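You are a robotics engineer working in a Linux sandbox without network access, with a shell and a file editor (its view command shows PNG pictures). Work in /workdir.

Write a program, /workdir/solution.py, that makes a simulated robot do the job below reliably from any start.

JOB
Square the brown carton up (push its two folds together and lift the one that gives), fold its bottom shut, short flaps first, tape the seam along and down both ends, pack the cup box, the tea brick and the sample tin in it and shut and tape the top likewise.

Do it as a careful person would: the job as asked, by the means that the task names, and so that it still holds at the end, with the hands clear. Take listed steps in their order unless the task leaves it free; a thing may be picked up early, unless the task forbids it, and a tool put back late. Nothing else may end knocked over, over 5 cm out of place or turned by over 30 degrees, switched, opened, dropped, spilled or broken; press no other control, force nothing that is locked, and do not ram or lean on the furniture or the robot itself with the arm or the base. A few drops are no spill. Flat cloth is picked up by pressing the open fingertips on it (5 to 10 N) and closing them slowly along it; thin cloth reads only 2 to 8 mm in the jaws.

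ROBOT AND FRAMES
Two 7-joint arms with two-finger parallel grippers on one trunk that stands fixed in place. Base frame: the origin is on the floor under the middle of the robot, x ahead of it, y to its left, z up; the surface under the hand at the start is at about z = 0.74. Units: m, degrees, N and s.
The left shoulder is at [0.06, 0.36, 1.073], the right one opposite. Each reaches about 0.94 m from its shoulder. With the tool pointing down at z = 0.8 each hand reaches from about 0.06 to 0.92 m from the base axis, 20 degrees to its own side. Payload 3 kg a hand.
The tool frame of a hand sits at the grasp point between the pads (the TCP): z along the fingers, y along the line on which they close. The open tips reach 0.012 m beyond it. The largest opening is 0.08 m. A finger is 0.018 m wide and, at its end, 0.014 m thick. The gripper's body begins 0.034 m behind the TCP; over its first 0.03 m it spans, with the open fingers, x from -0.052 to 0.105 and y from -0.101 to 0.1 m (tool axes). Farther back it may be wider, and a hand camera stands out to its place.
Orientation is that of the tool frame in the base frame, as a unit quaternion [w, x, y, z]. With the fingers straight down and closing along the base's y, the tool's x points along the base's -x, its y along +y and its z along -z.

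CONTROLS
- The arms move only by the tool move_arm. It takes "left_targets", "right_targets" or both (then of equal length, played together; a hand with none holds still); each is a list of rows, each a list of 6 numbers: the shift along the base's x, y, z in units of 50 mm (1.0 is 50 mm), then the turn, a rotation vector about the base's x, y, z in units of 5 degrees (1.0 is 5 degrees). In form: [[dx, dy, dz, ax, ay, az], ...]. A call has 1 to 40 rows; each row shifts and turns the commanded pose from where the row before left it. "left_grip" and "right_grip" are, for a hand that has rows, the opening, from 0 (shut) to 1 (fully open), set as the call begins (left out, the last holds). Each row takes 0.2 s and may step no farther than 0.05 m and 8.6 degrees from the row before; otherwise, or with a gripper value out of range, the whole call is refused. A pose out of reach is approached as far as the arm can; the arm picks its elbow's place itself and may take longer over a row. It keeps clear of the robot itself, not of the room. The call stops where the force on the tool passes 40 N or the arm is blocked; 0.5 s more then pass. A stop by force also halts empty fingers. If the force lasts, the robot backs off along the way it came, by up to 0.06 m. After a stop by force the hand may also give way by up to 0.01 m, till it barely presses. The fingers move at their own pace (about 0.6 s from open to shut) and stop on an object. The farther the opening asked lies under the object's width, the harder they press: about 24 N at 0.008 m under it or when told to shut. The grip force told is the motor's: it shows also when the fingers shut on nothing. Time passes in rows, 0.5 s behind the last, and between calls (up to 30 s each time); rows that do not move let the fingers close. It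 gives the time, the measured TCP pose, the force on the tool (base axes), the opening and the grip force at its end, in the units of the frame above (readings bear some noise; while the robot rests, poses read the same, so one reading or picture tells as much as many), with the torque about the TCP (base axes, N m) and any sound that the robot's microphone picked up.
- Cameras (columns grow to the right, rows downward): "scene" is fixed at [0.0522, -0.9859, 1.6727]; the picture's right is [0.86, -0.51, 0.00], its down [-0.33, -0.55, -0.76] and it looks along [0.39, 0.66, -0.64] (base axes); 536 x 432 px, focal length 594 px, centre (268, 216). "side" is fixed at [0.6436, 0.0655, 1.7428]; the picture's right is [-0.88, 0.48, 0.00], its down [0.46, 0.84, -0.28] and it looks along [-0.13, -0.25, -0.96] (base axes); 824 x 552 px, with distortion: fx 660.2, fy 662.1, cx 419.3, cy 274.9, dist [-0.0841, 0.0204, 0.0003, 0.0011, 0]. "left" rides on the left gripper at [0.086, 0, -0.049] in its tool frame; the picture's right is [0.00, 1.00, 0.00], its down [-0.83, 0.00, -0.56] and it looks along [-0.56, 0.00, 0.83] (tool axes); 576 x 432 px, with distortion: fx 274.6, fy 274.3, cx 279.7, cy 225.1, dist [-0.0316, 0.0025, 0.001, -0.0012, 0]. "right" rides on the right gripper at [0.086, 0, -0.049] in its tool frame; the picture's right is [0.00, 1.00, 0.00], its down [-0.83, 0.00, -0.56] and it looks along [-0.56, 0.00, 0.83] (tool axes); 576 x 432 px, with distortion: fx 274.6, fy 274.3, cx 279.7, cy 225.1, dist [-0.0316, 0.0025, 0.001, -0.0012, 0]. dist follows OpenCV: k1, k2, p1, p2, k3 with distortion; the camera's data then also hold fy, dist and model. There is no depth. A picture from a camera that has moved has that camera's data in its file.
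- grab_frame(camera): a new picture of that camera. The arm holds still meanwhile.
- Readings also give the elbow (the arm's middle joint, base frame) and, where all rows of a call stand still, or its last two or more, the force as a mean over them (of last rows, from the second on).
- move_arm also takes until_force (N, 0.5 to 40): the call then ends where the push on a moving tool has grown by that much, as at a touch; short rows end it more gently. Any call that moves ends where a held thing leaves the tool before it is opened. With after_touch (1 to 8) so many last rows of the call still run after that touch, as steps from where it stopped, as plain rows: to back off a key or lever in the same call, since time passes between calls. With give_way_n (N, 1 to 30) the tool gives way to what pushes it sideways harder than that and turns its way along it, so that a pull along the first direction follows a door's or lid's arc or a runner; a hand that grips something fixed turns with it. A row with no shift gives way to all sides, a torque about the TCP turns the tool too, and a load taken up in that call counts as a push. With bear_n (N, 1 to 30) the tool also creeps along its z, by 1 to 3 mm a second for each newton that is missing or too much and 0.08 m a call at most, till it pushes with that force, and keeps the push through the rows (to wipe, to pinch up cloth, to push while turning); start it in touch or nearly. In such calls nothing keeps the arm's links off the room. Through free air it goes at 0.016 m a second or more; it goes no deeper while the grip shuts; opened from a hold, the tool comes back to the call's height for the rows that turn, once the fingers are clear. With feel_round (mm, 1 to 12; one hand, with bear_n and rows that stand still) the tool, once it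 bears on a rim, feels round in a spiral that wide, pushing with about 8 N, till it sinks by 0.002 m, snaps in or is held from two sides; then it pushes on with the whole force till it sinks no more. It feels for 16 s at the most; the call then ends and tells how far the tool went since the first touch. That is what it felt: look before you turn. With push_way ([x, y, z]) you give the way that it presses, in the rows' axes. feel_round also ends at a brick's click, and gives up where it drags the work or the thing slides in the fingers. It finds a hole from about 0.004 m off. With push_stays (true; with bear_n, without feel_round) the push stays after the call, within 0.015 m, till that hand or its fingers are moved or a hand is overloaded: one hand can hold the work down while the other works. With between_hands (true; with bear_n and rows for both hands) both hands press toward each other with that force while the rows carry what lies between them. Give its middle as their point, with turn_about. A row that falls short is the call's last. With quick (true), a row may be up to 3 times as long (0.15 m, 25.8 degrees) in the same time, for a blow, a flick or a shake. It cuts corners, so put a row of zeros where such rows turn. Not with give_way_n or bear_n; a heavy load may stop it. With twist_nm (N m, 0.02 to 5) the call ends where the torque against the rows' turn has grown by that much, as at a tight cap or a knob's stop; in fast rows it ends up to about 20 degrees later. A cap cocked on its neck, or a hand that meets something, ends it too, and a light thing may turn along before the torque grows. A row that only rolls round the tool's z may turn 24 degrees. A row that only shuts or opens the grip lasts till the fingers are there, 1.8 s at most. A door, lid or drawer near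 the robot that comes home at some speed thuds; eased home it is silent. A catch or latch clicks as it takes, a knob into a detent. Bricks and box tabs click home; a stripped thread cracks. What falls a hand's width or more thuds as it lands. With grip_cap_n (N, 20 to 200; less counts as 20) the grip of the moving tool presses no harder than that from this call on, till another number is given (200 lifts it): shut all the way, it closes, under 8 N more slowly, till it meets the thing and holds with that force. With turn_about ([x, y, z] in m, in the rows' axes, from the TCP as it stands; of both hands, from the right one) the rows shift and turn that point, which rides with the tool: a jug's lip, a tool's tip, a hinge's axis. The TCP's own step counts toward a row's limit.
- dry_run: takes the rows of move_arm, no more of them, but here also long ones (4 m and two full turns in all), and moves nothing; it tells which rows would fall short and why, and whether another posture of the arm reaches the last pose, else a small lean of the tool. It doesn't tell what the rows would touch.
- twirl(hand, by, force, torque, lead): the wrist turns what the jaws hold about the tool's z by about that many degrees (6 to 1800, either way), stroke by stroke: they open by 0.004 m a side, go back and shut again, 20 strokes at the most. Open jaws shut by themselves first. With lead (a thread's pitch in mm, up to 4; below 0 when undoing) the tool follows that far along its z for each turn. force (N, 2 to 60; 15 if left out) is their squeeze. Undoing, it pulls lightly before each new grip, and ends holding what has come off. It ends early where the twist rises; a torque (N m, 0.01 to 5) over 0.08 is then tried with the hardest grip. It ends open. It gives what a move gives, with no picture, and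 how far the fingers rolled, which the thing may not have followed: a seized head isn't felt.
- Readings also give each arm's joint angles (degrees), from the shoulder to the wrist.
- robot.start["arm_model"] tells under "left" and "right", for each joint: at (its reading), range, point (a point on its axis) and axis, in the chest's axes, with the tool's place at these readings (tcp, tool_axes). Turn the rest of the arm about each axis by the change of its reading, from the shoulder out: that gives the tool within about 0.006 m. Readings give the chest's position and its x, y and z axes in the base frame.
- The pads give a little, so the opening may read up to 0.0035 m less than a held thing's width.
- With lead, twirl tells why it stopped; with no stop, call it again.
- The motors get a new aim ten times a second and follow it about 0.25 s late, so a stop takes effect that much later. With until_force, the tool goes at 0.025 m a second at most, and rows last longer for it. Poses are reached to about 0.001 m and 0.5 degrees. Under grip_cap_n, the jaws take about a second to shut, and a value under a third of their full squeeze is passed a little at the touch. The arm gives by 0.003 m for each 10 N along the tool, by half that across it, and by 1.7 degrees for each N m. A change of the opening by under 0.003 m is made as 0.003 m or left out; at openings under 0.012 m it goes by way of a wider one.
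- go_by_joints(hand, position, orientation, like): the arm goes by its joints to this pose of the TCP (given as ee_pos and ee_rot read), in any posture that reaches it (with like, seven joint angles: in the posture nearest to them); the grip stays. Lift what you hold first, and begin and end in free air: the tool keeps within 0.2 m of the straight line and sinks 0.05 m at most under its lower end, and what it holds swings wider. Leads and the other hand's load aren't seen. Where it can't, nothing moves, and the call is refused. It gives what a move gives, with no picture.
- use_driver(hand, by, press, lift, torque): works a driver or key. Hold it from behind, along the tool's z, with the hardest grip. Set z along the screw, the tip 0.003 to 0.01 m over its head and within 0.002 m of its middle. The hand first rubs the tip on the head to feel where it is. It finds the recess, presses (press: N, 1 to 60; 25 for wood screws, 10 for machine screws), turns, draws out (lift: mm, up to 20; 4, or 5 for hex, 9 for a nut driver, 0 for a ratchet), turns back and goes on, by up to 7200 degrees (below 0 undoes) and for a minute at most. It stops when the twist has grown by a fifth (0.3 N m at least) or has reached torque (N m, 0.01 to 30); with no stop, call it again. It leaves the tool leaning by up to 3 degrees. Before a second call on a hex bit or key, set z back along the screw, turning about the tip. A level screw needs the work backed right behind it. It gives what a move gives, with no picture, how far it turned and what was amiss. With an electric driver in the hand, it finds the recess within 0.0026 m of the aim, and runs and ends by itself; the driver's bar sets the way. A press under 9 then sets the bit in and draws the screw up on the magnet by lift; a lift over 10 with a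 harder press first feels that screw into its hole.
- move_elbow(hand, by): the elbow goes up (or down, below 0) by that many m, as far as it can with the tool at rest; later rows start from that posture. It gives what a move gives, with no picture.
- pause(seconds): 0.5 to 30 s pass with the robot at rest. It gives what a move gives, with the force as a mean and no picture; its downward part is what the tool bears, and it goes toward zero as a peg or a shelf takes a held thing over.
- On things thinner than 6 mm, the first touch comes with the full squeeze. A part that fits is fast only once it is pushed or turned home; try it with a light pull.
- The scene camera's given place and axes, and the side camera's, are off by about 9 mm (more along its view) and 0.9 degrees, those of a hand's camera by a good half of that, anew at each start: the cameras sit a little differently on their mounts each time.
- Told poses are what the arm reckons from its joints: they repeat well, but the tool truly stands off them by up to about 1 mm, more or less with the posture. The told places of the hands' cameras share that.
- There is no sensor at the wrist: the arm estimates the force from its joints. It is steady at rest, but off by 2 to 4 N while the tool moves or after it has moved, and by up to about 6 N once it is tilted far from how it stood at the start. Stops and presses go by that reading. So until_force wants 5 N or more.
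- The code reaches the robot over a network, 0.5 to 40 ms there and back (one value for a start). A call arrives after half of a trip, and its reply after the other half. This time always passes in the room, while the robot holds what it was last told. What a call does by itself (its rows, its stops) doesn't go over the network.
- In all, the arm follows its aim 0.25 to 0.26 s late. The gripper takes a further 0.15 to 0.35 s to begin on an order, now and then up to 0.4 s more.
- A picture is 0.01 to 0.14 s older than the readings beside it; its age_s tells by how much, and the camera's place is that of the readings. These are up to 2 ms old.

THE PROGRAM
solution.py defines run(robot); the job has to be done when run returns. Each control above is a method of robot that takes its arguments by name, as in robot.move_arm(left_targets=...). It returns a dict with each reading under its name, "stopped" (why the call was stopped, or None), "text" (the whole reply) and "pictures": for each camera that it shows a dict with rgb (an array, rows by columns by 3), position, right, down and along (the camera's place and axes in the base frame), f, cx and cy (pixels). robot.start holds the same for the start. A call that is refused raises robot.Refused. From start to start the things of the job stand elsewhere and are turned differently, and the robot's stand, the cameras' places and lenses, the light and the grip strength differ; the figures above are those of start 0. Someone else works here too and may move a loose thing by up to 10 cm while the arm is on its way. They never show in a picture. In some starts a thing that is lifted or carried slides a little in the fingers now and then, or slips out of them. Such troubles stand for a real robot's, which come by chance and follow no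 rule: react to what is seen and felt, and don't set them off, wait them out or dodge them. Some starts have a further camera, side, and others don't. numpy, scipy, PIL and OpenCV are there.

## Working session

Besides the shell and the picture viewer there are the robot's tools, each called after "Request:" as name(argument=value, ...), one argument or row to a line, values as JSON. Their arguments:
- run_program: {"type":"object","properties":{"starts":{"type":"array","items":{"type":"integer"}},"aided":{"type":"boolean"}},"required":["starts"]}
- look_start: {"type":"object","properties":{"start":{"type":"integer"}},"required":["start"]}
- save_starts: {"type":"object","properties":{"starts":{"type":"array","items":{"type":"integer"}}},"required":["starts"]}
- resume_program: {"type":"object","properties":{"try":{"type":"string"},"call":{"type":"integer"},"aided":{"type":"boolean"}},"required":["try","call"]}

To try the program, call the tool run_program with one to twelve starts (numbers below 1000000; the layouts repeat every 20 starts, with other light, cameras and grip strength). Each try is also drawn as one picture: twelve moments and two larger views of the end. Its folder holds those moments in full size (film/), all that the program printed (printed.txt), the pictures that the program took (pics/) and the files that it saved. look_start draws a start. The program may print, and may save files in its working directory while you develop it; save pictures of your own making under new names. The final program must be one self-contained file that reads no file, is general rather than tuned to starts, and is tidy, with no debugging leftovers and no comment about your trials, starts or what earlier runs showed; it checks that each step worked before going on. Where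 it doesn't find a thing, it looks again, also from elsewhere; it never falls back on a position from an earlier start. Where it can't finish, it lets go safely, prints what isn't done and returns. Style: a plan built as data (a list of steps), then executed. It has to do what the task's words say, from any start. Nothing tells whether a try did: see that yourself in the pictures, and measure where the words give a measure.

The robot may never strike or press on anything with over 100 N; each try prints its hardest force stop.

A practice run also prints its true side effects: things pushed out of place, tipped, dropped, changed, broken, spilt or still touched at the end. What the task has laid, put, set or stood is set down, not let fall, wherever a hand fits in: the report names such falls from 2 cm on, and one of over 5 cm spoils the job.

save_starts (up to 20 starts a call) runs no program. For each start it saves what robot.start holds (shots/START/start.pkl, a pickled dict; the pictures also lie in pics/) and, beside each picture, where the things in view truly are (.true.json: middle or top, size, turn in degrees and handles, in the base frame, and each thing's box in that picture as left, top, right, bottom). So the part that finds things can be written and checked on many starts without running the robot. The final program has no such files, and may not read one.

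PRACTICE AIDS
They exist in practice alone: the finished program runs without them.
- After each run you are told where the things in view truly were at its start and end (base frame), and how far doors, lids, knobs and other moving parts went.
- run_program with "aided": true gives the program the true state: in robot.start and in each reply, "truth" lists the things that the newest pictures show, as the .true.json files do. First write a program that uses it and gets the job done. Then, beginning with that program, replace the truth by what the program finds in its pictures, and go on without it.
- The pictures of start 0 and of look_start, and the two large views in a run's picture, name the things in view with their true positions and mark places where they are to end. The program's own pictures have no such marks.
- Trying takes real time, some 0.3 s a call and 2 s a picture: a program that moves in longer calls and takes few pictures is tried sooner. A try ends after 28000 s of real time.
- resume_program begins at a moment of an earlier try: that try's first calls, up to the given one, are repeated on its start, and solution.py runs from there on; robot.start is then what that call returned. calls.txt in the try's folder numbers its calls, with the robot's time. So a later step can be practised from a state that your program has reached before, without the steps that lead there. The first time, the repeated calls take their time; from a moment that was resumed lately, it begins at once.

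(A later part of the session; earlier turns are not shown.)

```bash
cd /workdir && cat src/d_find.py src/e_layout.py
```

```text
# ----------------------------------------------------------------------------- shapes of things

LENGTH, WIDTH = 0.204, 0.144        # of the carton, between the middles of its walls
WALL, FLAP, CARD = 0.111, 0.071, 0.0035
GOODS = {'cup box': (0.1, 0.054, 0.044), 'tea brick': (0.09, 0.052, 0.026), 'sample tin': (0.055, 0.055, 0.044)}
GUN_ROLL = vec(-0.106, 0.0605, 0)   # the gun's frame: roller at 0, x toward the nose, y up in use


def block(xs, ys, zs):
    return np.array(list(itertools.product(xs, ys, zs)), float)


def cylinder(radius, zs, centre=(0, 0)):
    return np.array([(centre[0] + radius * cos(a), centre[1] + radius * sin(a), z)
                     for a in range(0, 360, 15) for z in zs])


@dataclass
class Thing:
    """Something on the table. `form(*joints)` lists its convex parts, in its own frame."""
    form: callable
    colours: tuple
    period: int = 360               # its looks repeat after this turn
    joints: tuple = ()
    slack: tuple = ()               # how far each joint may be from its expected value
    bulk: tuple = ()                # further parts, which are not of its colours
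    size: tuple = ()
    side: int = 1                   # -1: it lies upside down
    x: float = 0.0
    y: float = 0.0
    yaw: float = 0.0
    quality: float = 0.0

    @property
    def place(self):
        return vec(self.x, self.y, TABLE)

    def parts(self, whole=False):
        rot = turn(Z, self.yaw)
        return [part @ rot.T + self.place for part in [*self.form(*self.joints), *(self.bulk if whole else ())]]

    def moved(self, place, yaw):
        return replace(self, x=place[0], y=place[1], yaw=yaw)


def flat_carton():
    """The flat carton. Its x points to the fold that gives, its y to the top flaps."""
    parts = [block((-0.1695, 0.1695), (-0.0555, 0.0555), (0.002, 0.011)),
             block((-0.1673, 0.1673), (-0.125, 0.125), (0.002, 0.011))]
    for part in parts:
        part[1::2, 2] += 0.02 * part[1::2, 0]
    return Thing(lambda: parts, ('card',), 180)


def lying_tube(angle):
    """The carton on its front wall, turned like the flat one. `angle` is how far its side walls have risen."""
    def form(angle):
        lean = vec(cos(angle), 0, sin(angle)) * WIDTH
        front = block((-LENGTH / 2, LENGTH / 2), (-0.125, 0.125), (0,)) - lean * X / 2
        return [np.vstack([front, front + lean + Z * CARD])]
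    return Thing(form, ('card',), 180, (angle,), (15,))


def box(length, width, height, short=None, long=None):
    """The carton as a box. Its upper flaps, if given, lean inward from upright by these angles."""
    def form(shear, *angles):
        x, y = length / 2 - 0.0027, width / 2 - 0.0027     # its corners are open by the card's thickness
        parts = [block((-x, x), (-y, y), (0, height))]
        for out, angle in zip((Y, -Y, X, -X), angles):
            along = np.cross(Z, out)
            hinge = out * (LENGTH if out[0] else WIDTH) / 2 + Z * (height - (0.004 if out[0] else 0))
            tip = hinge + FLAP * (Z * cos(angle) - out * sin(angle))
            half = along * ((WIDTH if out[0] else LENGTH) / 2 - 0.004)
            parts.append(np.array([hinge + half, hinge - half, tip + half, tip - half]))
        return [part + np.outer(part[:, 1], X) * sin(shear) for part in parts]

    angles = (() if long is None else (long, long)) + (() if short is None else (short, short))
    return Thing(form, ('card', 'tape'), 180, (0, *angles), (3, *[20] * len(angles)),
                 size=(length, width, height))


def good(name, size):
    """One of the goods, lying so that it has this length, width and height."""
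    length, width, height = size
    if name != 'sample tin':
        body = block((-length / 2, length / 2), (-width / 2, width / 2), (0, height))
    elif length == width:
        body = cylinder(width / 2, (0, height))
    else:
        body = cylinder(height / 2, (-width / 2, width / 2)) @ turn(X, 90).T + Z * height / 2
    colours = {'sample tin': ('green', 'cream'), 'cup box': ('blue',), 'tea brick': ('cream',)}[name]
    return Thing(lambda: [body], colours, 180, size=size)


def gun(side=1):
    """The red parts of the tape gun, handle and hub. Upside down, its side plate hides some of both."""
    hub = cylinder(0.0363, (0.0543,), GUN_ROLL)
    parts = [block((-0.294, -0.165 if side > 0 else -0.18), (0.0234, 0.0446), (0.0165, 0.0435)),
             hub if side > 0 else hub[hub[:, 1] > 0.066]]
    rest = np.vstack([cylinder(0.056, (0, 0.058), GUN_ROLL), cylinder(0.014, (0, 0.058)),
                      block((-0.18, -0.01), (0.015, 0.04), (0, 0.058))])
    return Thing(lambda: [part * (1, side, 1) for part in parts], ('red',), bulk=(rest * (1, side, 1),), side=side)


# ------------------------------------------------------------------------------- finding things

CELL = 0.004
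GRID = np.dstack(np.meshgrid(np.arange(0.12, 0.96, CELL), np.arange(-0.9, 0.7, CELL), indexing='ij'))


def near(place, radius):
    return np.linalg.norm(GRID - place[:2], axis=2) < radius


def paint(shape, polygons, origin):
    """A map of that shape on which the convex hulls of the polygons are set."""
    image = np.zeros(shape, np.uint8)
    for points in polygons:
        cells = (np.asarray(points)[:, :2] - origin)[:, ::-1] / CELL
        cv2.fillConvexPoly(image, cv2.convexHull(np.round(cells * 8).astype(np.int32)), 1, shift=3)
    return image


def plan_view(views, images, z):
    """The mean of the views' images on the level plane at z, and how many of them see each cell."""
    samples = [view.sample(image, np.insert(GRID, 2, z, axis=2)) for view, image in zip(views, images)]
    count = sum(seen.astype(np.float32) for _, seen in samples)
    return sum(values * seen for values, seen in samples) / np.maximum(count, 1), count


def guesses(views, masks, thing, allowed, count=3):
    """The likeliest poses of the thing, by matching its ground plan to the views."""
    heights = np.vstack(thing.form(*thing.joints))[:, 2]
    seen, _ = plan_view(views, masks, TABLE + min(heights.max(), 0.05))
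    reach = int(np.linalg.norm(np.vstack(thing.form(*thing.joints))[:, :2], axis=1).max() / CELL) + 6
    best, best_yaw = np.full(seen.shape, -1.0), np.zeros(seen.shape)
    for yaw in range(0, thing.period, 6):
        inside = paint((2 * reach + 1,) * 2, thing.moved((0, 0), yaw).parts(), -reach * CELL)
        around = cv2.dilate(inside, np.ones((9, 9), np.uint8)) - inside
        kernel = inside / inside.sum() - 0.6 * around / around.sum()
        score = cv2.filter2D(seen, -1, kernel, borderType=cv2.BORDER_CONSTANT)
        best_yaw[score > best] = yaw
        best = np.maximum(best, score)
    best[~allowed] = -1
    poses = []
    while len(poses) < count and best.max() > 0.15:
        cell = np.unravel_index(best.argmax(), best.shape)
        poses.append(thing.moved(GRID[cell], best_yaw[cell]))
        best[np.linalg.norm(GRID - GRID[cell], axis=2) < 0.025] = -1
    return poses


def outline(view, parts):
    """Points on the silhouette, as weights on the parts' corners, and its outward normals there."""
    corners = view.project(np.vstack(parts))
    starts = np.cumsum([0] + [len(part) for part in parts])
    hulls = [a + cv2.convexHull(corners[a:b].astype(np.float32), returnPoints=False).ravel()
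             for a, b in zip(starts, starts[1:])]
    weights, normals = [], []
    for hull in hulls:
        others = [corners[other].astype(np.float32) for other in hulls if other is not hull]
        for a, b in zip(hull, np.roll(hull, -1)):
            edge = corners[b] - corners[a]
            normal = vec(edge[1], -edge[0]) / (np.linalg.norm(edge) + 1e-9)
            count = int(min(np.linalg.norm(edge) / 6 + 0.7, 40))
            for share in (np.arange(count) + 0.5) / max(count, 1):
                beyond = tuple(corners[a] + share * edge + 3 * normal)
                if all(cv2.pointPolygonTest(other, beyond, False) < 0 for other in others):
                    row = np.zeros(len(corners))
                    row[a], row[b] = 1 - share, share
                    weights.append(row)
                    normals.append(normal)
    return np.reshape(weights, (-1, len(corners))), np.reshape(normals, (-1, 2))


def edges(view, mask, parts, reach):
    """For the silhouette's points in view: weights, normals, the nearest edge's pixel, its contrast."""
    weights, normals = outline(view, parts)
    pixels = view.project(weights @ np.vstack(parts))
    offsets = np.arange(-reach - 3, reach + 4)
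    probes = (pixels[:, None] + normals[:, None] * offsets[:, None]).astype(np.float32)
    if not len(probes):
        return weights, normals, pixels, np.zeros(0)
    profile = cv2.remap(mask, probes, None, cv2.INTER_LINEAR)
    in_view = cv2.remap(view.clear, probes, None, cv2.INTER_NEAREST)[:, reach:reach + 7].all(axis=1)
    windows = np.lib.stride_tricks.sliding_window_view(profile, 7, axis=1)
    contrast = (windows[..., :3] - windows[..., 4:]).mean(axis=2)
    pick = np.argmax(contrast - 0.2 * np.abs(offsets[3:-3]) / reach, axis=1)
    rows = np.arange(len(pick))
    falls = np.maximum(-np.diff(windows[rows, pick], axis=1), 0)
    offset = pick - reach + falls @ np.arange(-2.5, 3) / (falls.sum(axis=1) + 1e-6)
    found = pixels + normals * offset[:, None]
    return weights[in_view], normals[in_view], found[in_view], contrast[rows, pick][in_view]


def fit(views, masks, thing):
    """Draws the thing's silhouette onto the edges in the views; its quality is the share that lies on one."""
    start = np.r_[thing.x, thing.y, thing.yaw, thing.joints]
    scale = np.r_[0.03, 0.03, 15, thing.slack]

    def posed(change):
        x, y, yaw, *joints = start + change * scale
        return replace(thing, x=x, y=y, yaw=yaw, joints=tuple(joints))

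    def misses(change, matches):
        corners = np.vstack(posed(change).parts())
        return np.concatenate([((view.project(weights @ corners) - found) * normals).sum(axis=1)
                               for view, (weights, normals, found, _) in zip(views, matches)])

    change = np.zeros(len(start))
    for reach in (20, 14, 9, 5, 3):
        matches = [edges(view, mask, posed(change).parts(), reach) for view, mask in zip(views, masks)]
        strong = np.concatenate([contrast for *_, contrast in matches]) > 0.35
        if strong.sum() < 8:
            return replace(thing, quality=0)
        change = optimize.least_squares(lambda c: np.r_[misses(c, matches)[strong], 2 * c], change,
                                        loss='soft_l1', f_scale=reach / 5, max_nfev=8).x
    on_edge = strong & (np.abs(misses(change, matches)) < 2.5)
    return replace(posed(change), quality=on_edge.sum() / (len(on_edge) + 5))


def locate(views, variants, allowed, expected=None):
    """The variant and pose that suit the views best, looked for on the allowed cells; or None."""
    masks = [view.mask(variants[0].colours) for view in views]
    starts = [guess for thing in variants for guess in guesses(views, masks, thing, allowed)]
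    if expected is not None:
        starts = [replace(guess, yaw=expected.yaw + wrap(guess.yaw - expected.yaw, 180) * own)
                  for guess in starts for own in (0, 1)]
        starts += [thing.moved(expected.place, expected.yaw) for thing in variants]
    return max((fit(views, masks, start) for start in starts), key=lambda thing: thing.quality, default=None)


def printed_end_first(views, flat):
    """The flat carton, turned so that its x points to the end that bears the red print."""
    spots = np.dstack(np.meshgrid(np.arange(0, 0.15, 0.002), np.arange(-0.03, 0.03, 0.002), 0.012)).reshape(1, -1, 3)

    def redness(yaw):
        samples = [view.sample(view.tint.sum(axis=2), spots @ turn(Z, yaw).T + flat.place) for view in views]
        values = np.concatenate([values[seen] for values, seen in samples])
        return np.percentile(values, 93) - np.median(values) if len(values) > 300 else 0.06

    return replace(flat, yaw=wrap(max((flat.yaw, flat.yaw + 180), key=redness)))


def bare_table(views, things):
    """The cells of the table that are empty but for these things."""
    looks = []
    for view in views:
        slope = np.hypot(*np.gradient(cv2.GaussianBlur(view.light, (0, 0), 1.0)))
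        looks.append(cv2.GaussianBlur(view.colour('table'), (0, 0), 1.0) * np.clip(2 - slope / 0.03, 0, 1))
        for part in [part for thing in things for part in thing.parts(whole=True)]:
            middle = part.mean(axis=0)
            view.hide(part + 0.008 * np.sign(part - middle))
    bare, count = plan_view(views, looks, TABLE)
    covered = paint(bare.shape, [part for thing in things for part in thing.parts(whole=True)], GRID[0, 0])
    distance = CELL * ndimage.distance_transform_edt(covered == 0)
    covered = (distance < 0.012) | (distance < 0.05) & (count < 2)
    bare = ndimage.binary_opening((bare > 0.55) & (count > 0) | covered, np.ones((5, 5)))
    labels, _ = ndimage.label(bare)
    return labels == np.bincount(labels[bare]).argmax()


# ------------------------------------------------------------------------- sharing out the table

# Rectangles (xs, ys) around a spot, which the carton and the hands sweep low over the table.
WORK_ZONE = [((-0.13, 0.18), (-0.27, 0.235)), ((-0.035, 0.035), (0, 0.285))]
TAPING_ZONE = [((-0.1, 0.19), (-0.16, 0.13))]
FLAT_FROM_WORK = vec(0, -0.047, 0)  # squaring up brings the carton's middle back by this

# The outermost low points of an open hand, in its own frame.
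HAND_POINTS = np.vstack([block((-0.009, 0.009), (-0.05, -0.036, 0.036, 0.05), (0.012,)),
                         block((-0.025, 0.025), (-0.101, -0.07, 0.07, 0.101), (-0.036,)),
                         block((0.105,), (-0.02, 0.02), (-0.034,)), block((-0.052,), (-0.02, 0.02), (-0.047,))])


def cover(polygons):
    return paint(GRID.shape[:2], polygons, GRID[0, 0]) > 0


def ground_plans(things):
    return cover([part for thing in things for part in thing.parts(whole=True)])


def look_up(chart, points):
    return ndimage.map_coordinates(chart, np.moveaxis((points[..., :2] - GRID[0, 0]) / CELL, -1, 0),
                                   order=1, mode='nearest')


def rectangles(zone, place=np.zeros(3), yaw=0):
    return [block(xs, ys, (0,)) @ turn(Z, yaw).T + place for xs, ys in zone]


def overlap(chart, polygons):
    """For each cell, the area in which the polygons, put there, would overlap the chart's cells."""
    reach = int(np.abs(np.vstack(polygons)[:, :2]).max() / CELL) + 2
    kernel = paint((2 * reach + 1,) * 2, polygons, -reach * CELL).astype(np.float32)
    return np.round(cv2.filter2D(chart.astype(np.float32), -1, kernel, borderType=cv2.BORDER_REPLICATE)) * CELL ** 2


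def cheapest(cost):
    return vec(*GRID[np.unravel_index(cost.argmin(), cost.shape)], TABLE)


class Table:
    """What stands on the table and stays there."""

    def __init__(self, bare):
        labels, _ = ndimage.label(~bare)
        bare = bare | (np.bincount(labels.ravel())[labels] < 25)
        self.edge = float(np.median(GRID[bare.argmax(axis=0), 0, 0][bare.any(axis=0)]))
        self.taken = ~bare & (GRID[..., 0] > self.edge + 0.015)
        slope = 1.4 * CELL * ndimage.distance_transform_edt(self.taken)
        self.heights = np.where(self.taken, np.maximum(slope, 0.055), 0)

    def clash(self, place, rot, others):
        """How deep an open hand in this pose would reach into anything."""
        heights = self.heights
        for part in [part for thing in others for part in thing.parts(whole=True)]:
            heights = np.maximum(heights, cover([part]) * (part[:, 2].max() - TABLE))
        points = HAND_POINTS @ rot.T + place
        return max(0, (look_up(ndimage.maximum_filter(heights, 3), points) - (points[:, 2] - TABLE)).max())

    def drag_way(self, flat, goal, others):
        """Poses (x, y, yaw) that lead the flat carton to its goal with the most room on the way."""
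        taken = self.taken | ground_plans(others)
        room = CELL * (ndimage.distance_transform_edt(~taken) - ndimage.distance_transform_edt(taken))
        rim = np.array([complex(x, y) for x in np.linspace(-0.17, 0.17, 18) for y in np.linspace(-0.125, 0.125, 13)
                        if abs(x) > 0.169 or abs(y) > 0.124])
        start = vec(flat.x, flat.y, flat.yaw)
        whole = vec(goal.x - flat.x, goal.y - flat.y, wrap(goal.yaw - flat.yaw))
        ways = []
        for share, dx, dy, turns in itertools.product((0, 0.5, 1), (0, -0.03, -0.06, -0.09), (0, -0.04, 0.04),
                                                      ((0, 1), (0.5, 0.5), (0, 0), (1, 1))):
            stops = [start, *(start + whole * (share, share, done) + (dx, dy, 0) for done in turns), start + whole]
            steps = [int(np.abs((b - a) / (0.012, 0.012, 4)).max()) + 1 for a, b in zip(stops, stops[1:])]
            way = np.vstack([start] + [np.linspace(a, b, n + 1)[1:] for a, b, n in zip(stops, stops[1:], steps)])
            points = (way[:, :1] + 1j * way[:, 1:2]) + rim * np.exp(1j * np.radians(way[:, 2:]))
            tight = np.maximum(0.015 - look_up(room, np.dstack([points.real, points.imag])).min(axis=1), 0)
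            overhang = max(0, max(self.edge + 0.08, 0.37) - way[:, 0].min())
            ways.append((len(way) + 100 * tight.sum() + 3000 * (tight.max() + overhang), way))
        return min(ways, key=lambda entry: entry[0])[1]


@dataclass
class Layout:
    work: np.ndarray                # where the carton is folded, rolled and packed
    taping: np.ndarray
    flat: Thing                     # the flat carton, lying ready
    needed: np.ndarray              # the cells that the goods have to keep off


def parking_place(table, needed, thing, others):
    """The thing, moved to the nearest place off the needed cells where fingers fit round it; or None."""
    def fingers(other):
        return [((-0.016, 0.016), (-other.size[1] / 2 - 0.028, other.size[1] / 2 + 0.028))]

    body = [((-thing.size[0] / 2 - 0.008, thing.size[0] / 2 + 0.008), (-thing.size[1] / 2 - 0.006, thing.size[1] / 2 + 0.006))]
    solid = table.taken | ground_plans(others)
    reserved = cover([part for other in others if other.size and not other.joints and not (needed & ground_plans([other])).any()
                      for part in rectangles(fingers(other), other.place, other.yaw)])
    barred = solid | needed | reserved | (GRID[..., 0] < table.edge + 0.01)
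    crowded = ndimage.gaussian_filter(solid.astype(np.float32), 0.03 / CELL)
    options = []
    for yaw in (0, 90):
        fits = (overlap(barred, rectangles(body, yaw=yaw)) + overlap(solid, rectangles(fingers(thing), yaw=yaw)) == 0)
        fits &= (np.abs(GRID[..., 0] - 0.55) < 0.2) & (np.abs(GRID[..., 1] - 0.22) < 0.2)
        cost = np.where(fits, np.linalg.norm(GRID - thing.place[:2], axis=2) + 0.1 * crowded, np.inf)
        options.append((cost.min() + abs(wrap(yaw - thing.yaw, 180)) / 3000, thing.moved(cheapest(cost), yaw)))
    cost, parked = min(options, key=lambda option: option[0])
    return parked if cost < np.inf else None


def in_the_way(things, needed):
    """Names of the goods that lie on needed cells, the largest first."""
    return [name for name in GOODS if (needed & ground_plans([things[name]])).any()]


def lay_out(table, things):
    """Chooses the spots for the work: within easy reach, clear of what stays, with few goods to move."""
    x, y = GRID[..., 0], GRID[..., 1]
    fixed = table.taken | ground_plans([things['tape gun']])
    cost = 3000 * overlap(fixed, rectangles(WORK_ZONE)) + 30 * np.abs(x - 0.5) + 8 * np.abs(y + 0.05)
    cost += sum(0.3 * (overlap(ground_plans([things[name]]), rectangles(WORK_ZONE)) > 0) for name in GOODS)
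    cost[(x < max(0.42, table.edge + 0.12)) | (x > 0.54) | (y < -0.2) | (y > 0.06)] = np.inf
    while cost.min() < np.inf:
        work = cheapest(cost)
        cost[near(work, 0.015)] = np.inf
        taping_cost = 3000 * overlap(table.taken, rectangles(TAPING_ZONE)) + 30 * np.abs(x - 0.49) + 15 * np.abs(y + 0.03)
        taping_cost[(x < max(0.425, table.edge + 0.1)) | (np.abs(y - work[1] - 0.03) > 0.075)] = np.inf
        taping = cheapest(taping_cost)
        flat = things['carton'].moved(work + FLAT_FROM_WORK, -90)
        way = table.drag_way(things['carton'], flat, [things['tape gun']])
        swept = ndimage.binary_dilation(ground_plans([flat.moved(pose, pose[2]) for pose in way]), iterations=3)
        needed = swept | cover(rectangles(WORK_ZONE, work) + rectangles(TAPING_ZONE, taping))
        trial = dict(things)
        for name in in_the_way(things, needed):
            trial[name] = parking_place(table, needed, trial.pop(name), [t for t in trial.values() if t])
        if all(trial.values()):
            return Layout(work, taping, flat, needed)
    raise Failed('the table has no room for the work')
```

```bash
cd /workdir && sed -n 1,330p src/f_steps.py
```

```text
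# ------------------------------------------------------------------------------------- looking

OUTER = (LENGTH + CARD, WIDTH + CARD)
HIGH, LOW = 0.182, 0.113            # the long flaps' hinges: standing on the top flaps, and on the bottom

# Views of the table for the left hand, mirrored for the right: eye, target, the picture's down.
SURVEY = [((0.33, 0.42, 1.25), (0.52, 0.38, TABLE), (1, 0, 0)),
          ((0.32, 0.24, 1.20), (0.55, 0.15, TABLE), (1, 0, 0)),
          ((0.50, 0.48, 1.20), (0.55, 0.22, TABLE), (0, -1, 0)),
          ((0.64, 0.36, 1.22), (0.52, 0.25, TABLE), (-1, -1, 0))]


@dataclass
class Job:
    """The arms, and all that has been found out so far."""
    arms: Arms
    optics: dict = field(default_factory=dict)      # hand: mounting error, the table's grey
    things: dict = field(default_factory=dict)      # name: the thing as last seen or moved
    table: Table = None
    layout: Layout = None
    gun_rest: Thing = None

    @property
    def carton(self):
        return self.things['carton']

    def others(self, name):
        return [thing for key, thing in self.things.items() if key != name]

    def picture(self, hand):
        return View(self.arms.robot.grab_frame(camera=hand)['pictures'][hand], self.arms.opening(hand))

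    def look(self, hand):
        return self.picture(hand).develop(*self.optics[hand])


def survey_pose(side, eye, target, down):
    return aim_camera(*(vec(*v) * (1, side, 1) for v in (eye, target, down)))


def tour(job):
    """Pictures of the table from all of the viewpoints, for each hand."""
    views = {hand: [] for hand in HANDS}
    for viewpoint in SURVEY:
        job.arms.both(survey_pose, [viewpoint], grip=0.08)
        for hand in HANDS:
            views[hand].append(job.picture(hand))
    return views


def survey(job):
    """Calibrates the hand cameras, finds the five things and maps the table."""
    views = tour(job)
    for hand in HANDS:
        job.optics[hand] = mounting_error(views[hand]), table_grey(views[hand])
    views = [view.develop(*job.optics[hand]) for hand in HANDS for view in views[hand]]
    wanted = {'carton': [flat_carton()], 'tape gun': [gun()], **{n: [good(n, size)] for n, size in GOODS.items()}}
    for name, variants in wanted.items():
        found = locate(views, variants, near(vec(0.5, -0.1), 0.75))
        if found is None or found.quality < 0.55:
            raise Failed(f'the {name} was not found')
        job.things[name] = found
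    job.things['carton'] = printed_end_first(views, job.carton)
    job.table = Table(bare_table(views, list(job.things.values())))
    job.layout = lay_out(job.table, job.things)


def stand_by(job, nudge=0.0):
    """Puts the open hands high to the left and right of the carton, their cameras on it."""
    middle = vec(np.clip(job.carton.x, 0.4, 0.6), np.clip(job.carton.y, -0.2, 0.12), 0.83)

    def pose(side):
        return aim_camera(middle + vec(0.03 + nudge, side * 0.28, 0.39), middle, -Y * side)

    job.arms.both(pose, [()], grip=0.08)
    for hand in HANDS:
        job.arms.relax(hand)


def see_carton(job, *variants):
    """Finds the carton, in one of these shapes, around the place where it is expected."""
    for nudge in (0, -0.12, 0.06):
        stand_by(job, nudge)
        views = [job.look(hand) for hand in HANDS]
        found = locate(views, variants, near(job.carton.place, 0.16), job.carton)
        if found is not None and found.quality > 0.55:
            job.things['carton'] = found
            return views
    raise Failed('the carton is not as it should be')


def expect_carton(job, place, yaw):
    job.things['carton'] = job.carton.moved(place, yaw)


def carton_is(job, shape, yaw):
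    """Looks whether the carton has taken this shape and turn, or still has the shape last seen."""
    def kind(thing):
        return thing.size, len(thing.joints)

    see_carton(job, shape, job.carton)
    return (kind(job.carton) == kind(shape) and abs(wrap(job.carton.yaw - yaw, shape.period)) < 12
            and np.abs(np.subtract(job.carton.joints, shape.joints)).max() < 22)


# ------------------------------------------------------------------------------------- the goods


def see_thing(job, name, hand, variants, hover):
    """Brings the hand over the thing till it is seen to lie where the hand waits for it.

    hover(thing) gives the hand's pose a little above the grip."""
    arms = job.arms
    for _ in range(6):
        if job.things[name].quality == 0:
            search(job, name, variants)
        last = job.things[name]
        place, rot = hover(last)
        if np.linalg.norm(arms.aim[hand][0] - place) > 0.04:
            arms.go(hand, at_height(place, max(place[2] + 0.06, min(arms.aim[hand][0][2], 1.0))), rot)
        arms.go(hand, place, rot, grip=0.08)
        found = locate([job.look(hand)], [last], near(last.place, 0.12), last)
        if found is None or found.quality < 0.5:
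            arms.go(hand, at_height(place, 1.05))
            last.quality = 0
            continue
        job.things[name] = found
        if np.linalg.norm(found.place - last.place) < 0.012:
            return found
    raise Failed(f'the {name} could not be made out')


def search(job, name, variants):
    """Looks over the whole table for a thing that is not where it was expected."""
    views = [view.develop(*job.optics[hand]) for hand, taken in tour(job).items() for view in taken]
    for view in views:
        pixels = np.dstack(np.indices(view.clear.shape)[::-1])
        view.clear[look_up(job.table.taken, view.on_plane(pixels, TABLE + 0.01))] = 0
        for part in [part for thing in job.others(name) for part in thing.parts(whole=True)]:
            view.hide(part)
    found = locate(views, variants, ~job.table.taken)
    if found is None or found.quality < 0.45:
        raise Failed(f'the {name} was not found')
    job.things[name] = found


def ways_to_lie(name):
    sizes = {(max(a, b), min(a, b), c) for a, b, c in itertools.permutations(GOODS[name])}
    return [good(name, size) for size in sorted(sizes, key=lambda size: size != GOODS[name])]


def grip_on_good(job, name, thing, depth, lean=0):
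    """The left hand's pose that reaches `depth` below the thing's top and has the most room."""
    place = thing.place + Z * max(thing.size[2] + 0.012 - depth, 0.018)
    upright_tin = name == 'sample tin' and thing.size[0] == thing.size[1]
    yaws = range(-15, 250, 15) if upright_tin else [wrap(thing.yaw + half - 115) + 115 for half in (0, 180)]

    def cost(yaw):
        clash = job.table.clash(place, leaning(heading(yaw), lean), job.others(name))
        return 300 * clash + max(abs(yaw - 115) - 135, 0) + abs(yaw - 90) / 90

    return place, leaning(heading(min(yaws, key=cost)), lean)


def take_good(job, name, depth, lean=0):
    """Grips one of the goods `depth` below its top and lifts it."""
    arms = job.arms

    def hover(thing):
        place, rot = grip_on_good(job, name, thing, depth, lean)
        return at_height(place, TABLE + max(thing.size[2], 0.044) + 0.045), rot

    thing = see_thing(job, name, 'left', ways_to_lie(name), hover)
    arms.go('left', *hover(thing), grip=thing.size[1] + 0.018)
    arms.go('left', *grip_on_good(job, name, thing, depth, lean), step=0.015)
    arms.grasp('left', name, thing.size[1])
    arms.shift('left', Z * 0.06, step=0.015)


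def set_down(job, name, thing):
    """Sets the held one of the goods on the table, to lie like `thing`."""
    arms = job.arms
    place, rot = grip_on_good(job, name, thing, 0.028)
    arms.go('left', at_height(place, max(place[2] + 0.06, arms.aim['left'][0][2])), rot, step=0.025)
    arms.go('left', place + Z * 0.022, step=0.02)
    arms.go('left', place - Z * 0.003, step=0.003, until_force=6)
    arms.let_go()
    arms.go('left', at_height(place, 0.9))
    job.things[name] = thing


def park_goods(job):
    """Sets aside those of the goods that lie where the carton or the hands have to go."""
    for name in in_the_way(job.things, job.layout.needed):
        parked = parking_place(job.table, job.layout.needed, job.things[name], job.others(name))
        if parked is None:
            raise Failed(f'there is no room for the {name}')
        take_good(job, name, 0.028)
        set_down(job, name, parked)


def room_is_made(job):
    return not in_the_way(job.things, job.layout.needed)


def pack(job, name, along, camera, lowest, lean=0):
    """Lowers a thing into the box as far as the hand goes, `along` from the middle, and lets go.

    `camera` is the hand's turn against the box, `lowest` the height it aims at."""
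    arms, carton = job.arms, job.carton

    def pose(along, z, camera):
        return at_height(carton.place + heading(carton.yaw) * along, z), leaning(heading(carton.yaw + camera), lean)

    entry = along - 0.015 * np.sign(along)
    askew = 140 if camera == 90 else camera
    take_good(job, name, 0.012, lean)
    arms.go('left', at_height(arms.aim['left'][0], 0.965), step=0.025)
    arms.go('left', *pose(entry, 0.965, askew), step=0.025)
    arms.go('left', *pose(entry, 0.875, askew), step=0.02)
    arms.move({'left': [pose(along, 0.872, camera), pose(along, lowest, camera)]}, step=0.008, swing=4)
    arms.let_go()
    arms.move({'left': [pose(along, 0.872, camera), pose(entry, 0.88, camera), pose(entry, 1.0, camera)]}, step=0.025)


def is_packed(job, name):
    """Looks into the box, from both sides, for the thing's colour."""
    views = see_carton(job, job.carton)
    inside = np.dstack(np.meshgrid(np.arange(-0.095, 0.095, 0.002), np.arange(-0.065, 0.065, 0.002), 0.05))
    inside = inside @ turn(Z, job.carton.yaw).T + job.carton.place
    shown = np.max([np.multiply(*view.sample(view.colour(job.things[name].colours[0]), inside)) for view in views], axis=0)
    print('CHECK', name, shown.sum() * 0.002 ** 2 * 1e4)
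    if shown.sum() * 0.002 ** 2 < 0.0006:
        return False
    del job.things[name]
    return True


# ------------------------------------------------------------------------------------ the carton


def lies_ready(job):
    goal = job.layout.flat
    return np.linalg.norm(job.carton.place - goal.place) < 0.015 and abs(wrap(job.carton.yaw - goal.yaw)) < 5


def lay_ready(job):
    """Drags the flat carton under the fingertips to where it is squared, its folds to the left and right."""
    arms = job.arms
    for _ in range(9):
        job.things['carton'] = printed_end_first(see_carton(job, flat_carton()), job.carton)
        if lies_ready(job):
            return
        flat, goal = job.carton, job.layout.flat
        way = job.table.drag_way(flat, goal, job.others('carton'))
        way = [pose for pose in way if abs(pose[2] - flat.yaw) < 55]
        flip = min((0, 180), key=lambda flip: abs(wrap((flat.yaw + way[-1][2]) / 2 + flip + 125)))

        def pose(x, y, yaw, z):
            return vec(x, y, z) + heading(yaw) * 0.03, leaning(heading(yaw + flip), 0)

        arms.go('right', *pose(*way[0], 0.9))
        arms.go('right', *pose(*way[0], TABLE + 0.033))
        if not arms.go('right', *pose(*way[0], TABLE + 0.012), step=0.002, until_force=6):
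            raise Failed('the carton was not felt')
        pressed = arms.aim['right'][0][2] - 0.003
        arms.move({'right': [pose(*point, pressed) for point in way]}, step=0.012, swing=3)
        arms.shift('right', Z * 0.08)
        expect_carton(job, way[-1][:2], way[-1][2])
    raise Failed('the carton does not follow the hand')


# The fold that gives: angle of the side wall, slack for both hands, the pusher's lean, a drop of its grip.
RISING = [(8, 0, 0, 0), (15, 0.005, 0, 0), (25, 0.004, 0, 0.008), (35, 0.002, 10, 0),
          (45, 0.001, 25, 0), (55, 0, 35, 0), (62, 0, 40, 0), (68, 0, 40, 0)]


def square_up(job):
    """Pushes the two folds together, lifts the one that gives, and bends it past square so that it stays."""
    if not job.carton.joints and not lies_ready(job):
        lay_ready(job)
    arms, start = job.arms, job.carton
    u, last = heading(start.yaw), max((2, *start.joints))
    half = 0.098 + 0.072 * cos(last)
    blocker = leaning(-u, 6)

    def point(along, height):
        return start.place + u * along + Z * height

    def pusher(fold, lean):
        return fold - leaning(u, -lean) @ vec(-0.009, 0, 0.004), leaning(u, -lean)

    lean = np.interp(last, [row[0] for row in RISING], [row[2] for row in RISING])
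    fold = point(half + 0.009, max(0.14 * sin(last), 0.016))
    arms.move({'left': [(point(-half - 0.02, 0.24), blocker), (point(-half - 0.016, 0.03), blocker)],
               'right': [pusher(point(half + 0.03, 0.24), lean), pusher(fold + Z * 0.015, lean)]}, grip=0.048)
    arms.go('left', point(-half - 0.016, 0.017), step=0.004)
    arms.go('left', point(-half - 0.016, 0.006), step=0.001, until_force=6)
    arms.go('right', *pusher(fold, lean), step=0.005)
    if last < 10:
        if not arms.go('right', *pusher(fold - u * 0.038, 0), step=0.003, until_force=8):
            raise Failed('the fold was not felt')
        left, fold = arms.aim['left'][0] + u * 0.012, arms.aim['right'][0] - u * 0.021 - Z * 0.004
    else:
        left, fold = arms.aim['left'][0] + u * 0.007, fold - u * 0.016
    arms.move({'left': [(left, blocker)], 'right': [pusher(fold, lean)]}, step=0.004)
    for angle, slack, lean, drop in [row for row in RISING if row[0] > last + 4]:
        fold = fold + 0.14 * (u * (cos(angle) - cos(last)) + Z * (sin(angle) - sin(last))) + u * slack - Z * drop
        left, last = left - u * slack, angle
        arms.move({'left': [(left, blocker)], 'right': [pusher(fold, lean)]}, step=0.008 if angle < 50 else 0.0025, swing=5)
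    arms.go('left', left - u * 0.008, step=0.003)
    for k in range(1, 5):
        arms.move({'left': [(left - u * 0.008 * (k + 1) + Z * 0.005 * k, blocker)],
                   'right': [pusher(fold + Z * 0.003 - u * 0.012 * k, 40)]}, step=0.004)
    arms.move({'left': [(left - u * 0.08 + Z * 0.05, blocker), (left - u * 0.2 + Z * 0.3, blocker)]})
    for _ in range(9):
        arms.shift('right', -u * 0.012, step=0.003, bear_n=15, push_way=[0, 0, -1])
    arms.shift('right', u * 0.075 + Z * 0.04, step=0.006)
    arms.shift('right', u * 0.02 + Z * 0.08)
    expect_carton(job, point(0.123 - half, 0), start.yaw)


def is_square(job):
    see_carton(job, flat_carton(), *(lying_tube(angle) for angle in (25, 55, 87)))
    return bool(job.carton.joints) and job.carton.joints[0] > 78


def roll(job, way, half, heights, grasp, lean=42, yaw=0):
    """Clamps the carton between the hands and gives it a quarter turn, its top away from the robot or toward it.
```

```bash
cd /workdir && sed -n 330,640p src/f_steps.py; cat src/g_main.py
```

```text
    `half` is half its width, `heights` its middle's before and after, `grasp` the point held (ahead, up)."""
    arms, start, goal = job.arms, job.carton, job.layout.work
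    wrist = turn(Y, -12 if way > 0 else 78) @ Z

    def pose(side, gap, angle=0, lift=0.0):
        share = angle / 90
        spin = turn(Z, wrap(start.yaw - yaw) * (1 - share)) @ turn(Y, way * angle)
        middle = start.place + (goal - start.place) * share
        middle[2] += heights[0] * cos(angle) + heights[1] * sin(angle) + lift
        return (middle + spin @ vec(grasp[0], side * (half + 0.014 + gap), grasp[1]),
                spin @ tool(-(Y * side * sin(lean) + wrist * cos(lean)), Y * side))

    arms.both(pose, [(0.07, 0, 0.17), (0.03, 0, 0.05), (0.02, 0)], grip=0.04)
    arms.both(pose, [(-0.004, 0)], step=0.005)
    arms.both(pose, [(-0.004, angle, 0.012) for angle in range(0, 91, 6)])
    arms.both(pose, [(-0.004, 90, -0.001)], step=0.004)
    arms.both(pose, [(0.02, 90)], step=0.01)
    arms.both(pose, [(0.05, 90, 0.16)])
    expect_carton(job, goal, yaw)


def flap_poses(job, out, reach, hinge):
    """Poses for hands at two opposite flaps, the left one's toward `out`, from (inward, up, lean) at the hinge."""
    def pose(side, inward, up, lean):
        return job.carton.place + out * side * (reach - inward) + Z * (hinge + up), leaning(out * side, lean)
    return pose


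def fold_short_bottom(job):
    """Folds the short flaps from both sides, far past level, so that they come to rest level."""
    arms = job.arms
    pose = flap_poses(job, -heading(job.carton.yaw), LENGTH / 2, HIGH - 0.004)
    arms.both(pose, [(-0.04, 0.13, 55), (-0.03, 0.055, 55)], grip=0.032)
    arms.both(pose, [(-0.01, 0.055, 55), (0.005, 0.052, 55), (0.018, 0.042, 55), (0.022, 0.03, 55),
                     (0.02, 0.018, 50)], step=0.008)
    arms.both(pose, [(0.016, 0.006, 42), (0.009, -0.004, 29)], step=0.004)
    arms.wait(12)
    arms.both(pose, [(0.01, 0.04, 40), (-0.03, 0.15, 30)])


def swing_round(job):
    """Takes the box by its near long flap and slides it round, so that its seam points away from the robot."""
    arms, start, goal = job.arms, job.carton, job.layout.work

    def pose(share, lift):
        yaw = start.yaw * (1 - share)
        flap = start.place + (goal - start.place) * share + heading(yaw - 90) * WIDTH / 2
        return flap + Z * (HIGH + 0.053 + lift), leaning(heading(yaw), 0)

    arms.move({'right': [pose(0, 0.08), pose(0, 0)]}, grip=0.032)
    arms.grasp('right', 'carton', CARD)
    arms.move({'right': [pose(share, 0.002) for share in np.linspace(0, 1, 13)] + [pose(1, 0)]})
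    arms.let_go(0.028)
    arms.go('right', *pose(1, 0.08))
    expect_carton(job, goal, 0)


def fold_long(job, hinge, start):
    """Folds both long flaps down from the angle `start` at which they stand, and holds them a while."""
    arms = job.arms
    pose = flap_poses(job, heading(job.carton.yaw + 90), WIDTH / 2, hinge)

    def behind(angle):
        radius = 0.045 - 0.003 * max(angle, 0) / 90
        return (radius * sin(angle) - 0.017 * cos(angle), radius * cos(angle) + 0.017 * sin(angle),
                np.interp(angle, (-45, 15), (62, 45)))

    if start < 0:
        arms.both(pose, [(-0.12, 0.16, 55), (-0.095, 0.014, 62)], grip=0.032)
    else:
        arms.both(pose, [(-0.05, 0.12, 45), (-0.03, 0.05, 45)], grip=0.032)
    arms.both(pose, [behind(angle) for angle in range(start, 31, 15)], step=0.008)
    arms.both(pose, [behind(angle) for angle in (45, 60, 75, 85, 90)], step=0.008)
    arms.wait(12)
    arms.both(pose, [(0.02, 0.07, 45)], step=0.01)
    arms.both(pose, [(-0.05, 0.16, 35)])


def twist(job, spot, yaw, height):
    """Clamps the box by its long walls and sets it at one of the layout's spots, turned to `yaw`."""
    arms, start, goal = job.arms, job.carton, getattr(job.layout, spot)

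    def pose(side, gap, share=0.0, lift=0.0):
        out = heading(start.yaw + (yaw - start.yaw) * share + 90 * side)
        middle = start.place + (goal - start.place) * share + Z * (height - 0.03 + lift)
        return middle + out * (OUTER[1] / 2 + 0.013 + gap), leaning(out, 22)

    arms.both(pose, [(0.05, 0, 0.17), (0.025, 0, 0.06), (0.02, 0)], grip=0.056)
    arms.both(pose, [(-0.004, 0)], step=0.005)
    arms.both(pose, [(-0.004, share, 0.004) for share in np.linspace(0, 1, 8)] + [(-0.004, 1)], step=0.02)
    arms.both(pose, [(0.02, 1)], step=0.01)
    arms.both(pose, [(0.04, 1, 0.17)])
    expect_carton(job, goal, yaw)


def splay(job):
    """Bends the long top flaps outward, to make room for the hand."""
    arms = job.arms
    pose = flap_poses(job, heading(job.carton.yaw + 90), WIDTH / 2, LOW)
    arms.both(pose, [(-0.03, 0.18, 25), (0.026, 0.11, 25)], grip=0.032)
    arms.both(pose, [(0.026, 0.053, 25)], step=0.02)
    arms.both(pose, [(-0.02, 0.053, 25), (-0.04, 0.042, 25), (-0.05, 0.025, 25), (-0.05, 0.008, 25)], step=0.005)
    arms.wait(6)
    arms.both(pose, [(-0.05, 0.09, 25), (-0.08, 0.18, 25)])


def fold_short_top(job):
    """Folds the short flaps with one hand at the far end and one at the near end, far past level."""
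    arms = job.arms
    out = heading(job.carton.yaw) * (1 if job.carton.y > 0 else -1)
    pose = flap_poses(job, out, LENGTH / 2, LOW - 0.004)

    def aside(side, up):
        place, rot = pose(side, -0.04, up, 12)
        return place + Y * side * 0.17, rot

    arms.both(aside, [(0.25,)], grip=0.032)
    arms.both(pose, [(-0.03, 0.17, 12), (-0.028, 0.056, 12)])
    arms.both(pose, [(0, 0.056, 12), (0.018, 0.052, 12), (0.03, 0.038, 12), (0.034, 0.016, 12)], step=0.008)
    arms.both(pose, [(0.03, 0, 12), (0.026, -0.011, 12), (0.024, -0.014, 12)], step=0.004)
    arms.wait(12)
    arms.both(pose, [(0.025, 0.04, 12), (-0.02, 0.17, 12)])
    arms.both(aside, [(0.25,)])


# -------------------------------------------------------------------------------------- taping

TAPING_YAW = 27                     # the seam points past the right shoulder, so that the arm can follow it
GUN_MIDDLE = 0.029                  # the height of its middle plane as it lies
GUN_GRIP = vec(-0.187, 0.034, 0)
HAND_ON_GUN = turn(Y, 15) @ leaning(-X, 0)


def hand_for_gun(roller, rot):
    return roller + rot @ GUN_GRIP, rot @ HAND_ON_GUN


def tipped_gun(thing, share, lift=0.0):
    """The hand's pose as it turns the gun up about its nose, which stays on the table and bears half of it.

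    Lifted flat, the gun would swivel between the pads."""
    rot = turn(Z, thing.yaw) @ turn(Y, 25 * share ** 0.7) @ turn(X, 65 * share)
    lowest = ((np.vstack(gun().parts(whole=True)) - Z * (TABLE + GUN_MIDDLE)) @ rot.T)[:, 2].min()
    return hand_for_gun(thing.place + Z * (lift - lowest), rot)


def right_gun(job, thing):
    """Stands the gun on its nose by the end of its handle, carries it home hanging and lays it the right way up."""
    arms = job.arms

    def pose(gun_at, roll, angle, lift=0.0, lean=-10):
        end = turn(Z, gun_at.yaw) @ turn(Y, angle) @ vec(-0.281, 0.034 * gun_at.side, 0)
        height = (GUN_MIDDLE + 0.004) * cos(angle) + 0.013 * sin(angle) + lift
        return gun_at.place + end + Z * height, leaning(-heading(gun_at.yaw), lean) @ turn(Z, roll)

    roll = 180 * (abs(wrap(thing.yaw + 290)) > 145)
    lying, laid = partial(pose, thing, roll), partial(pose, job.gun_rest, roll + 90 - 90 * thing.side)
    carry = 0.03 if thing.y < job.carton.y - 0.2 else 0.27
    arms.go('right', *lying(0, 0.1), grip=0.048)
    arms.go('right', *lying(0), step=0.02)
    arms.grip('right', 0.017)
    arms.move({'right': [lying(angle) for angle in range(0, 81, 8)] + [lying(90, carry, 0)]}, step=0.025)
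    arms.go('right', *laid(90, carry, 0), step=0.025)
    arms.move({'right': [laid(78, 0.02, 20)] + [laid(angle, 0, 0.4 * angle - 10) for angle in range(75, 0, -6)]},
              step=0.02)
    arms.grip('right', 0.048)
    arms.shift('right', Z * 0.15)
    job.things['tape gun'] = replace(job.gun_rest)


def take_gun(job):
    arms = job.arms

    def at_home(thing):
        rest = job.gun_rest or thing
        return thing.side > 0 and np.linalg.norm(thing.place - rest.place) < 0.06 and abs(wrap(thing.yaw - rest.yaw)) < 25

    def hover(thing):
        middle = thing.place - heading(thing.yaw) * 0.16
        return tipped_gun(thing, 0, 0.06) if at_home(thing) else aim_camera(middle + Z * 0.36, middle, X)

    for _ in range(3):
        thing = see_thing(job, 'tape gun', 'right', [gun(1), gun(-1)], hover)
        if at_home(thing):
            break
        right_gun(job, thing)
    else:
        raise Failed('the tape gun could not be laid right')
    job.gun_rest = job.gun_rest or thing
    arms.go('right', *tipped_gun(thing, 0, 0.06), grip=0.048)
    arms.go('right', *tipped_gun(thing, 0), step=0.02)
    arms.grasp('right', 'tape gun', 0.022)
    arms.move({'right': [tipped_gun(thing, share, 0.001) for share in np.linspace(0, 1, 16) ** 1.4]})
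    arms.go('right', *tipped_gun(thing, 1.35, 0.05), step=0.02)


def handle_width(view):
    """How wide the held gun's handle seems to the hand's camera. It narrows as it slides out of the fingers."""
    face = np.dstack(np.meshgrid(np.linspace(-0.26, -0.215, 15), np.arange(0.019, 0.049, 0.0002), 0.0145))
    red, _ = view.sample(view.colour('red'), view.from_hand((face - GUN_GRIP) @ HAND_ON_GUN))
    return np.percentile((red > 0.5).sum(axis=0), 30) * 0.0002


def put_gun_back(job):
    arms, rest = job.arms, job.gun_rest
    arms.move({'right': [tipped_gun(rest, 1.35, 0.12), tipped_gun(rest, 1, 0.04)]}, step=0.03)
    arms.move({'right': [tipped_gun(rest, share, 0.03) for share in np.linspace(1, 0, 12) ** 1.4]})
    arms.go('right', *tipped_gun(rest, 0, -0.004), step=0.003, until_force=8)
    arms.let_go(0.026)
    arms.shift('right', Z * 0.2)
    job.things['tape gun'] = replace(rest)


def tape(job, height):
    """Rolls tape up the far end, along the seam and down the near end, while the left hand holds the flaps down."""
    arms, yaw = job.arms, job.carton.yaw
    u, w = heading(yaw), heading(yaw + 90)

    def point(along, up, across=0.0):
        return job.carton.place + u * along + w * across + Z * (height + 0.002 + up)

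    def gun_at(along, up, pitch, across=0.0):
        return hand_for_gun(point(along, up, across), turn(Z, yaw) @ turn(Y, pitch) @ turn(X, 90))

    def roller():
        place, rot = arms.pose('right')
        offset = place - rot @ HAND_ON_GUN.T @ GUN_GRIP - point(0, 0)
        return offset @ u, offset[2]

    def steer(*waypoints, step=0.006):
        arms.move({'right': [gun_at(*waypoint) for waypoint in waypoints]}, step=step)

    def press(force, way, rise=0.0, rows=14):
        """Presses with that force, over and above what the arm reads in free air, and then rolls up or down."""
        place, rot = arms.aim['right']
        arms.move({'right': [(place, rot)] * rows + [(place + Z * rise, rot)]}, step=0.005,
                  bear_n=float(np.clip(force - idle @ way, 1, 30)), push_way=way.tolist())

    take_gun(job)
    steer((0.1, 0.12, 40, -0.22), step=0.04)
    arms.move({'left': [(point(-0.065, up), leaning(u, 0)) for up in (0.16, 0.075)]}, grip=0.076)
    arms.go('left', point(-0.065, 0.035), step=0.01)
    arms.go('left', point(-0.065, 0.0065), step=0.006, grip=0.048)
    steer((0.14, 0.08, 90), (0.135, 0.04, 100), step=0.03)
    if not 0.0182 < handle_width(job.look('right')) < 0.023:
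        raise Failed('the tape gun has shifted in the fingers')
    steer((0.127, -0.05, 100), step=0.03)
    idle = arms.force('right')
    steer((0.12, -0.06, 100), (0.114, -0.06, 100))
    press(8, -u, 0.075)
    along, _ = roller()
    steer((along, 0.036, 96), (0.1, 0.036, 90))
    press(11, -Z, rows=20)
    slid = roller()[1] - 0.0112

    def on_top(along, pitch):
        give = 0.0017 + 0.004 * cos(pitch) ** 2
        return along - slid * cos(pitch), 0.011 + slid * sin(pitch) - give, pitch

    steer(on_top(0.083, 90))
    arms.move({'left': [(point(*stop), leaning(u, 0)) for stop in ((-0.065, 0.06), (-0.03, 0.15, 0.2), (0.07, 0.17, 0.2))]})
    steer(*(on_top(*stop) for stop in ((0.068, 77), (0.053, 65), (0.035, 53), (0.015, 42), (-0.025, 35),
                                       (-0.065, 28), (-0.098, 22))))
    arms.go('left', point(0.07, 0.06), grip=0.068)
    arms.go('left', point(0.07, 0.003), step=0.01)
    steer(on_top(-0.112, 20), (-0.12 - slid, 0.002, 20), (-0.12 - slid, -0.004, 20))
    press(7, u, slid * sin(20) - 0.056)
    along, up = roller()
    steer((along - 0.004, up - 0.01, 25), (along - 0.006, up - 0.02, 35), (along - 0.012, up - 0.02, 42),
          (-0.15, -0.078, 42))
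    steer((-0.15, 0.05, 45), step=0.04)
    steer((-0.1, 0.12, 40, -0.25), step=0.04)
    arms.go('left', point(0.07, 0.17))
    put_gun_back(job)


def is_taped(job, height):
    """Looks at the box from beyond its two ends: tape has to lie along the seam and down both of them."""
    if not carton_is(job, box(*OUTER, height, long=90), job.carton.yaw):
        return False
    top, end = job.carton.place + Z * (height + 0.002), OUTER[0] / 2

    def pose(side):
        out = heading(job.carton.yaw + 40) * side
        return aim_camera(top + out * 0.29 + Z * 0.19, top, -out)

    job.arms.both(pose, [()])
    run, across = np.meshgrid(np.arange(0.003, end + 0.075, 0.006), (-0.012, -0.006, 0.006, 0.012, -0.05, -0.04, 0.04, 0.05))
    points = np.dstack([np.minimum(run, end), across, -np.maximum(run - end, 0)])
    for hand in HANDS:
        view = job.look(hand)
        yellow, _ = view.sample(view.tint @ np.float32((1, -1)), points @ turn(Z, job.carton.yaw + 90 - 90 * SIDE[hand]).T + top)
        contrast = yellow[:4].mean(axis=0) - np.median(yellow[4:], axis=0)
        print('CHECK tape', ' '.join('%d' % c for c in contrast * 100))
        if contrast[run[0] < end - 0.01].min() < 0.2 or contrast[np.abs(run[0] - end - 0.02) < 0.013].min() < 0.04:
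            return False
    job.things['carton'] = box(*OUTER, height + 0.002).moved(job.carton.place, job.carton.yaw)
    return True
# ------------------------------------------------------------------------------------- the plan


@dataclass
class Step:
    text: str
    action: callable
    check: callable = None          # looks whether it worked; without one, the action has looked itself
    tries: int = 3


def looks(yaw, *size, **flaps):
    return partial(carton_is, shape=box(*size, **flaps), yaw=yaw)


def packing(name, **details):
    return Step(f'pack the {name}', partial(pack, name=name, **details), partial(is_packed, name=name), tries=5)


def taping(face, height):
    return Step(f'tape the {face}', partial(tape, height=height), partial(is_taped, height=height), tries=7)


PLAN = [
    Step('survey the table', survey),
    Step('make room for the carton', park_goods, room_is_made, tries=6),
    Step('lay the flat carton ready', lay_ready),
    Step('square the carton up', square_up, is_square),
    Step('stand it bottom up',
         partial(roll, way=1, half=OUTER[0] / 2, heights=(0.0735, 0.1255), grasp=(-0.015, 0.04), lean=45, yaw=-90),
         looks(-90, *OUTER, HIGH, short=0, long=0)),
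    Step('fold the short bottom flaps', fold_short_bottom, looks(-90, *OUTER, HIGH, long=0)),
    Step('turn its seam away from the robot', swing_round, looks(0, *OUTER, HIGH, long=0)),
    Step('fold the long bottom flaps', partial(fold_long, hinge=HIGH, start=0), looks(0, *OUTER, HIGH, long=52)),
    Step('set it for taping the bottom', partial(twist, spot='taping', yaw=TAPING_YAW, height=HIGH),
         looks(TAPING_YAW, *OUTER, HIGH, long=52)),
    taping('bottom', HIGH),
    Step('set it straight', partial(twist, spot='work', yaw=0, height=HIGH), looks(0, *OUTER, HIGH + 0.002)),
    Step('roll it onto its end', partial(roll, way=-1, half=OUTER[1] / 2, heights=(0.092, 0.104), grasp=(-0.005, 0.048)),
         looks(0, HIGH + 0.002, OUTER[1], OUTER[0])),
    Step('roll it upright', partial(roll, way=-1, half=OUTER[1] / 2, heights=(0.104, 0.092), grasp=(-0.012, 0.035)),
         looks(0, *OUTER, LOW, short=0, long=0)),
    Step('open its top wide', splay, looks(0, *OUTER, LOW, short=0, long=-56)),
    packing('cup box', along=0.034, camera=180, lowest=0.816),
    packing('tea brick', along=0.0, camera=90, lowest=0.822),
    packing('sample tin', along=-0.061, camera=0, lowest=0.823, lean=15),
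    Step('fold the short top flaps', fold_short_top, looks(0, *OUTER, LOW, long=-56)),
    Step('fold the long top flaps', partial(fold_long, hinge=LOW, start=-60), looks(0, *OUTER, LOW, long=48)),
    Step('set it for taping the top', partial(twist, spot='taping', yaw=TAPING_YAW, height=LOW),
         looks(TAPING_YAW, *OUTER, LOW, long=48)),
    taping('top', LOW),
]


def withdraw(job):
    """Lifts the hands clear, puts back what one of them holds, and opens them."""
    arms = job.arms
    if arms.load and arms.load[1] == 'carton':
        arms.load = None
    for hand in HANDS:
        with suppress(Failed):
            if not arms.load:
                arms.grip(hand, min(arms.opening(hand) + 0.012, 0.08))
            arms.go(hand, at_height(arms.aim[hand][0], np.clip(arms.aim[hand][0][2] + 0.12, 1.0, 1.2)), step=0.025)
    name = arms.load and arms.load[1]
    with suppress(Failed):
        if name == 'tape gun':
            put_gun_back(job)
        elif name:
            set_down(job, name, job.things[name])


def carry_out(job, step):
    """Tries the step till it is seen to have worked. Tells whether it has."""
    for _ in range(step.tries):
        try:
            step.action(job)
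            if step.check is None:
                return True
        except Failed as trouble:
            print(f'{step.text}: {trouble}')
            if isinstance(trouble, Slipped):
                job.things[trouble.name].quality = 0
            withdraw(job)
        try:
            if step.check is not None and step.check(job):
                return True
        except Failed as trouble:
            print(f'{step.text}: {trouble}')
            break
    return False


def run(robot):
    job = Job(Arms(robot))
    for index, step in enumerate(PLAN):
        if not carry_out(job, step):
            withdraw(job)
            print('Not done:', '; '.join(left.text for left in PLAN[index:]))
            return
    print('All steps are done.')
```

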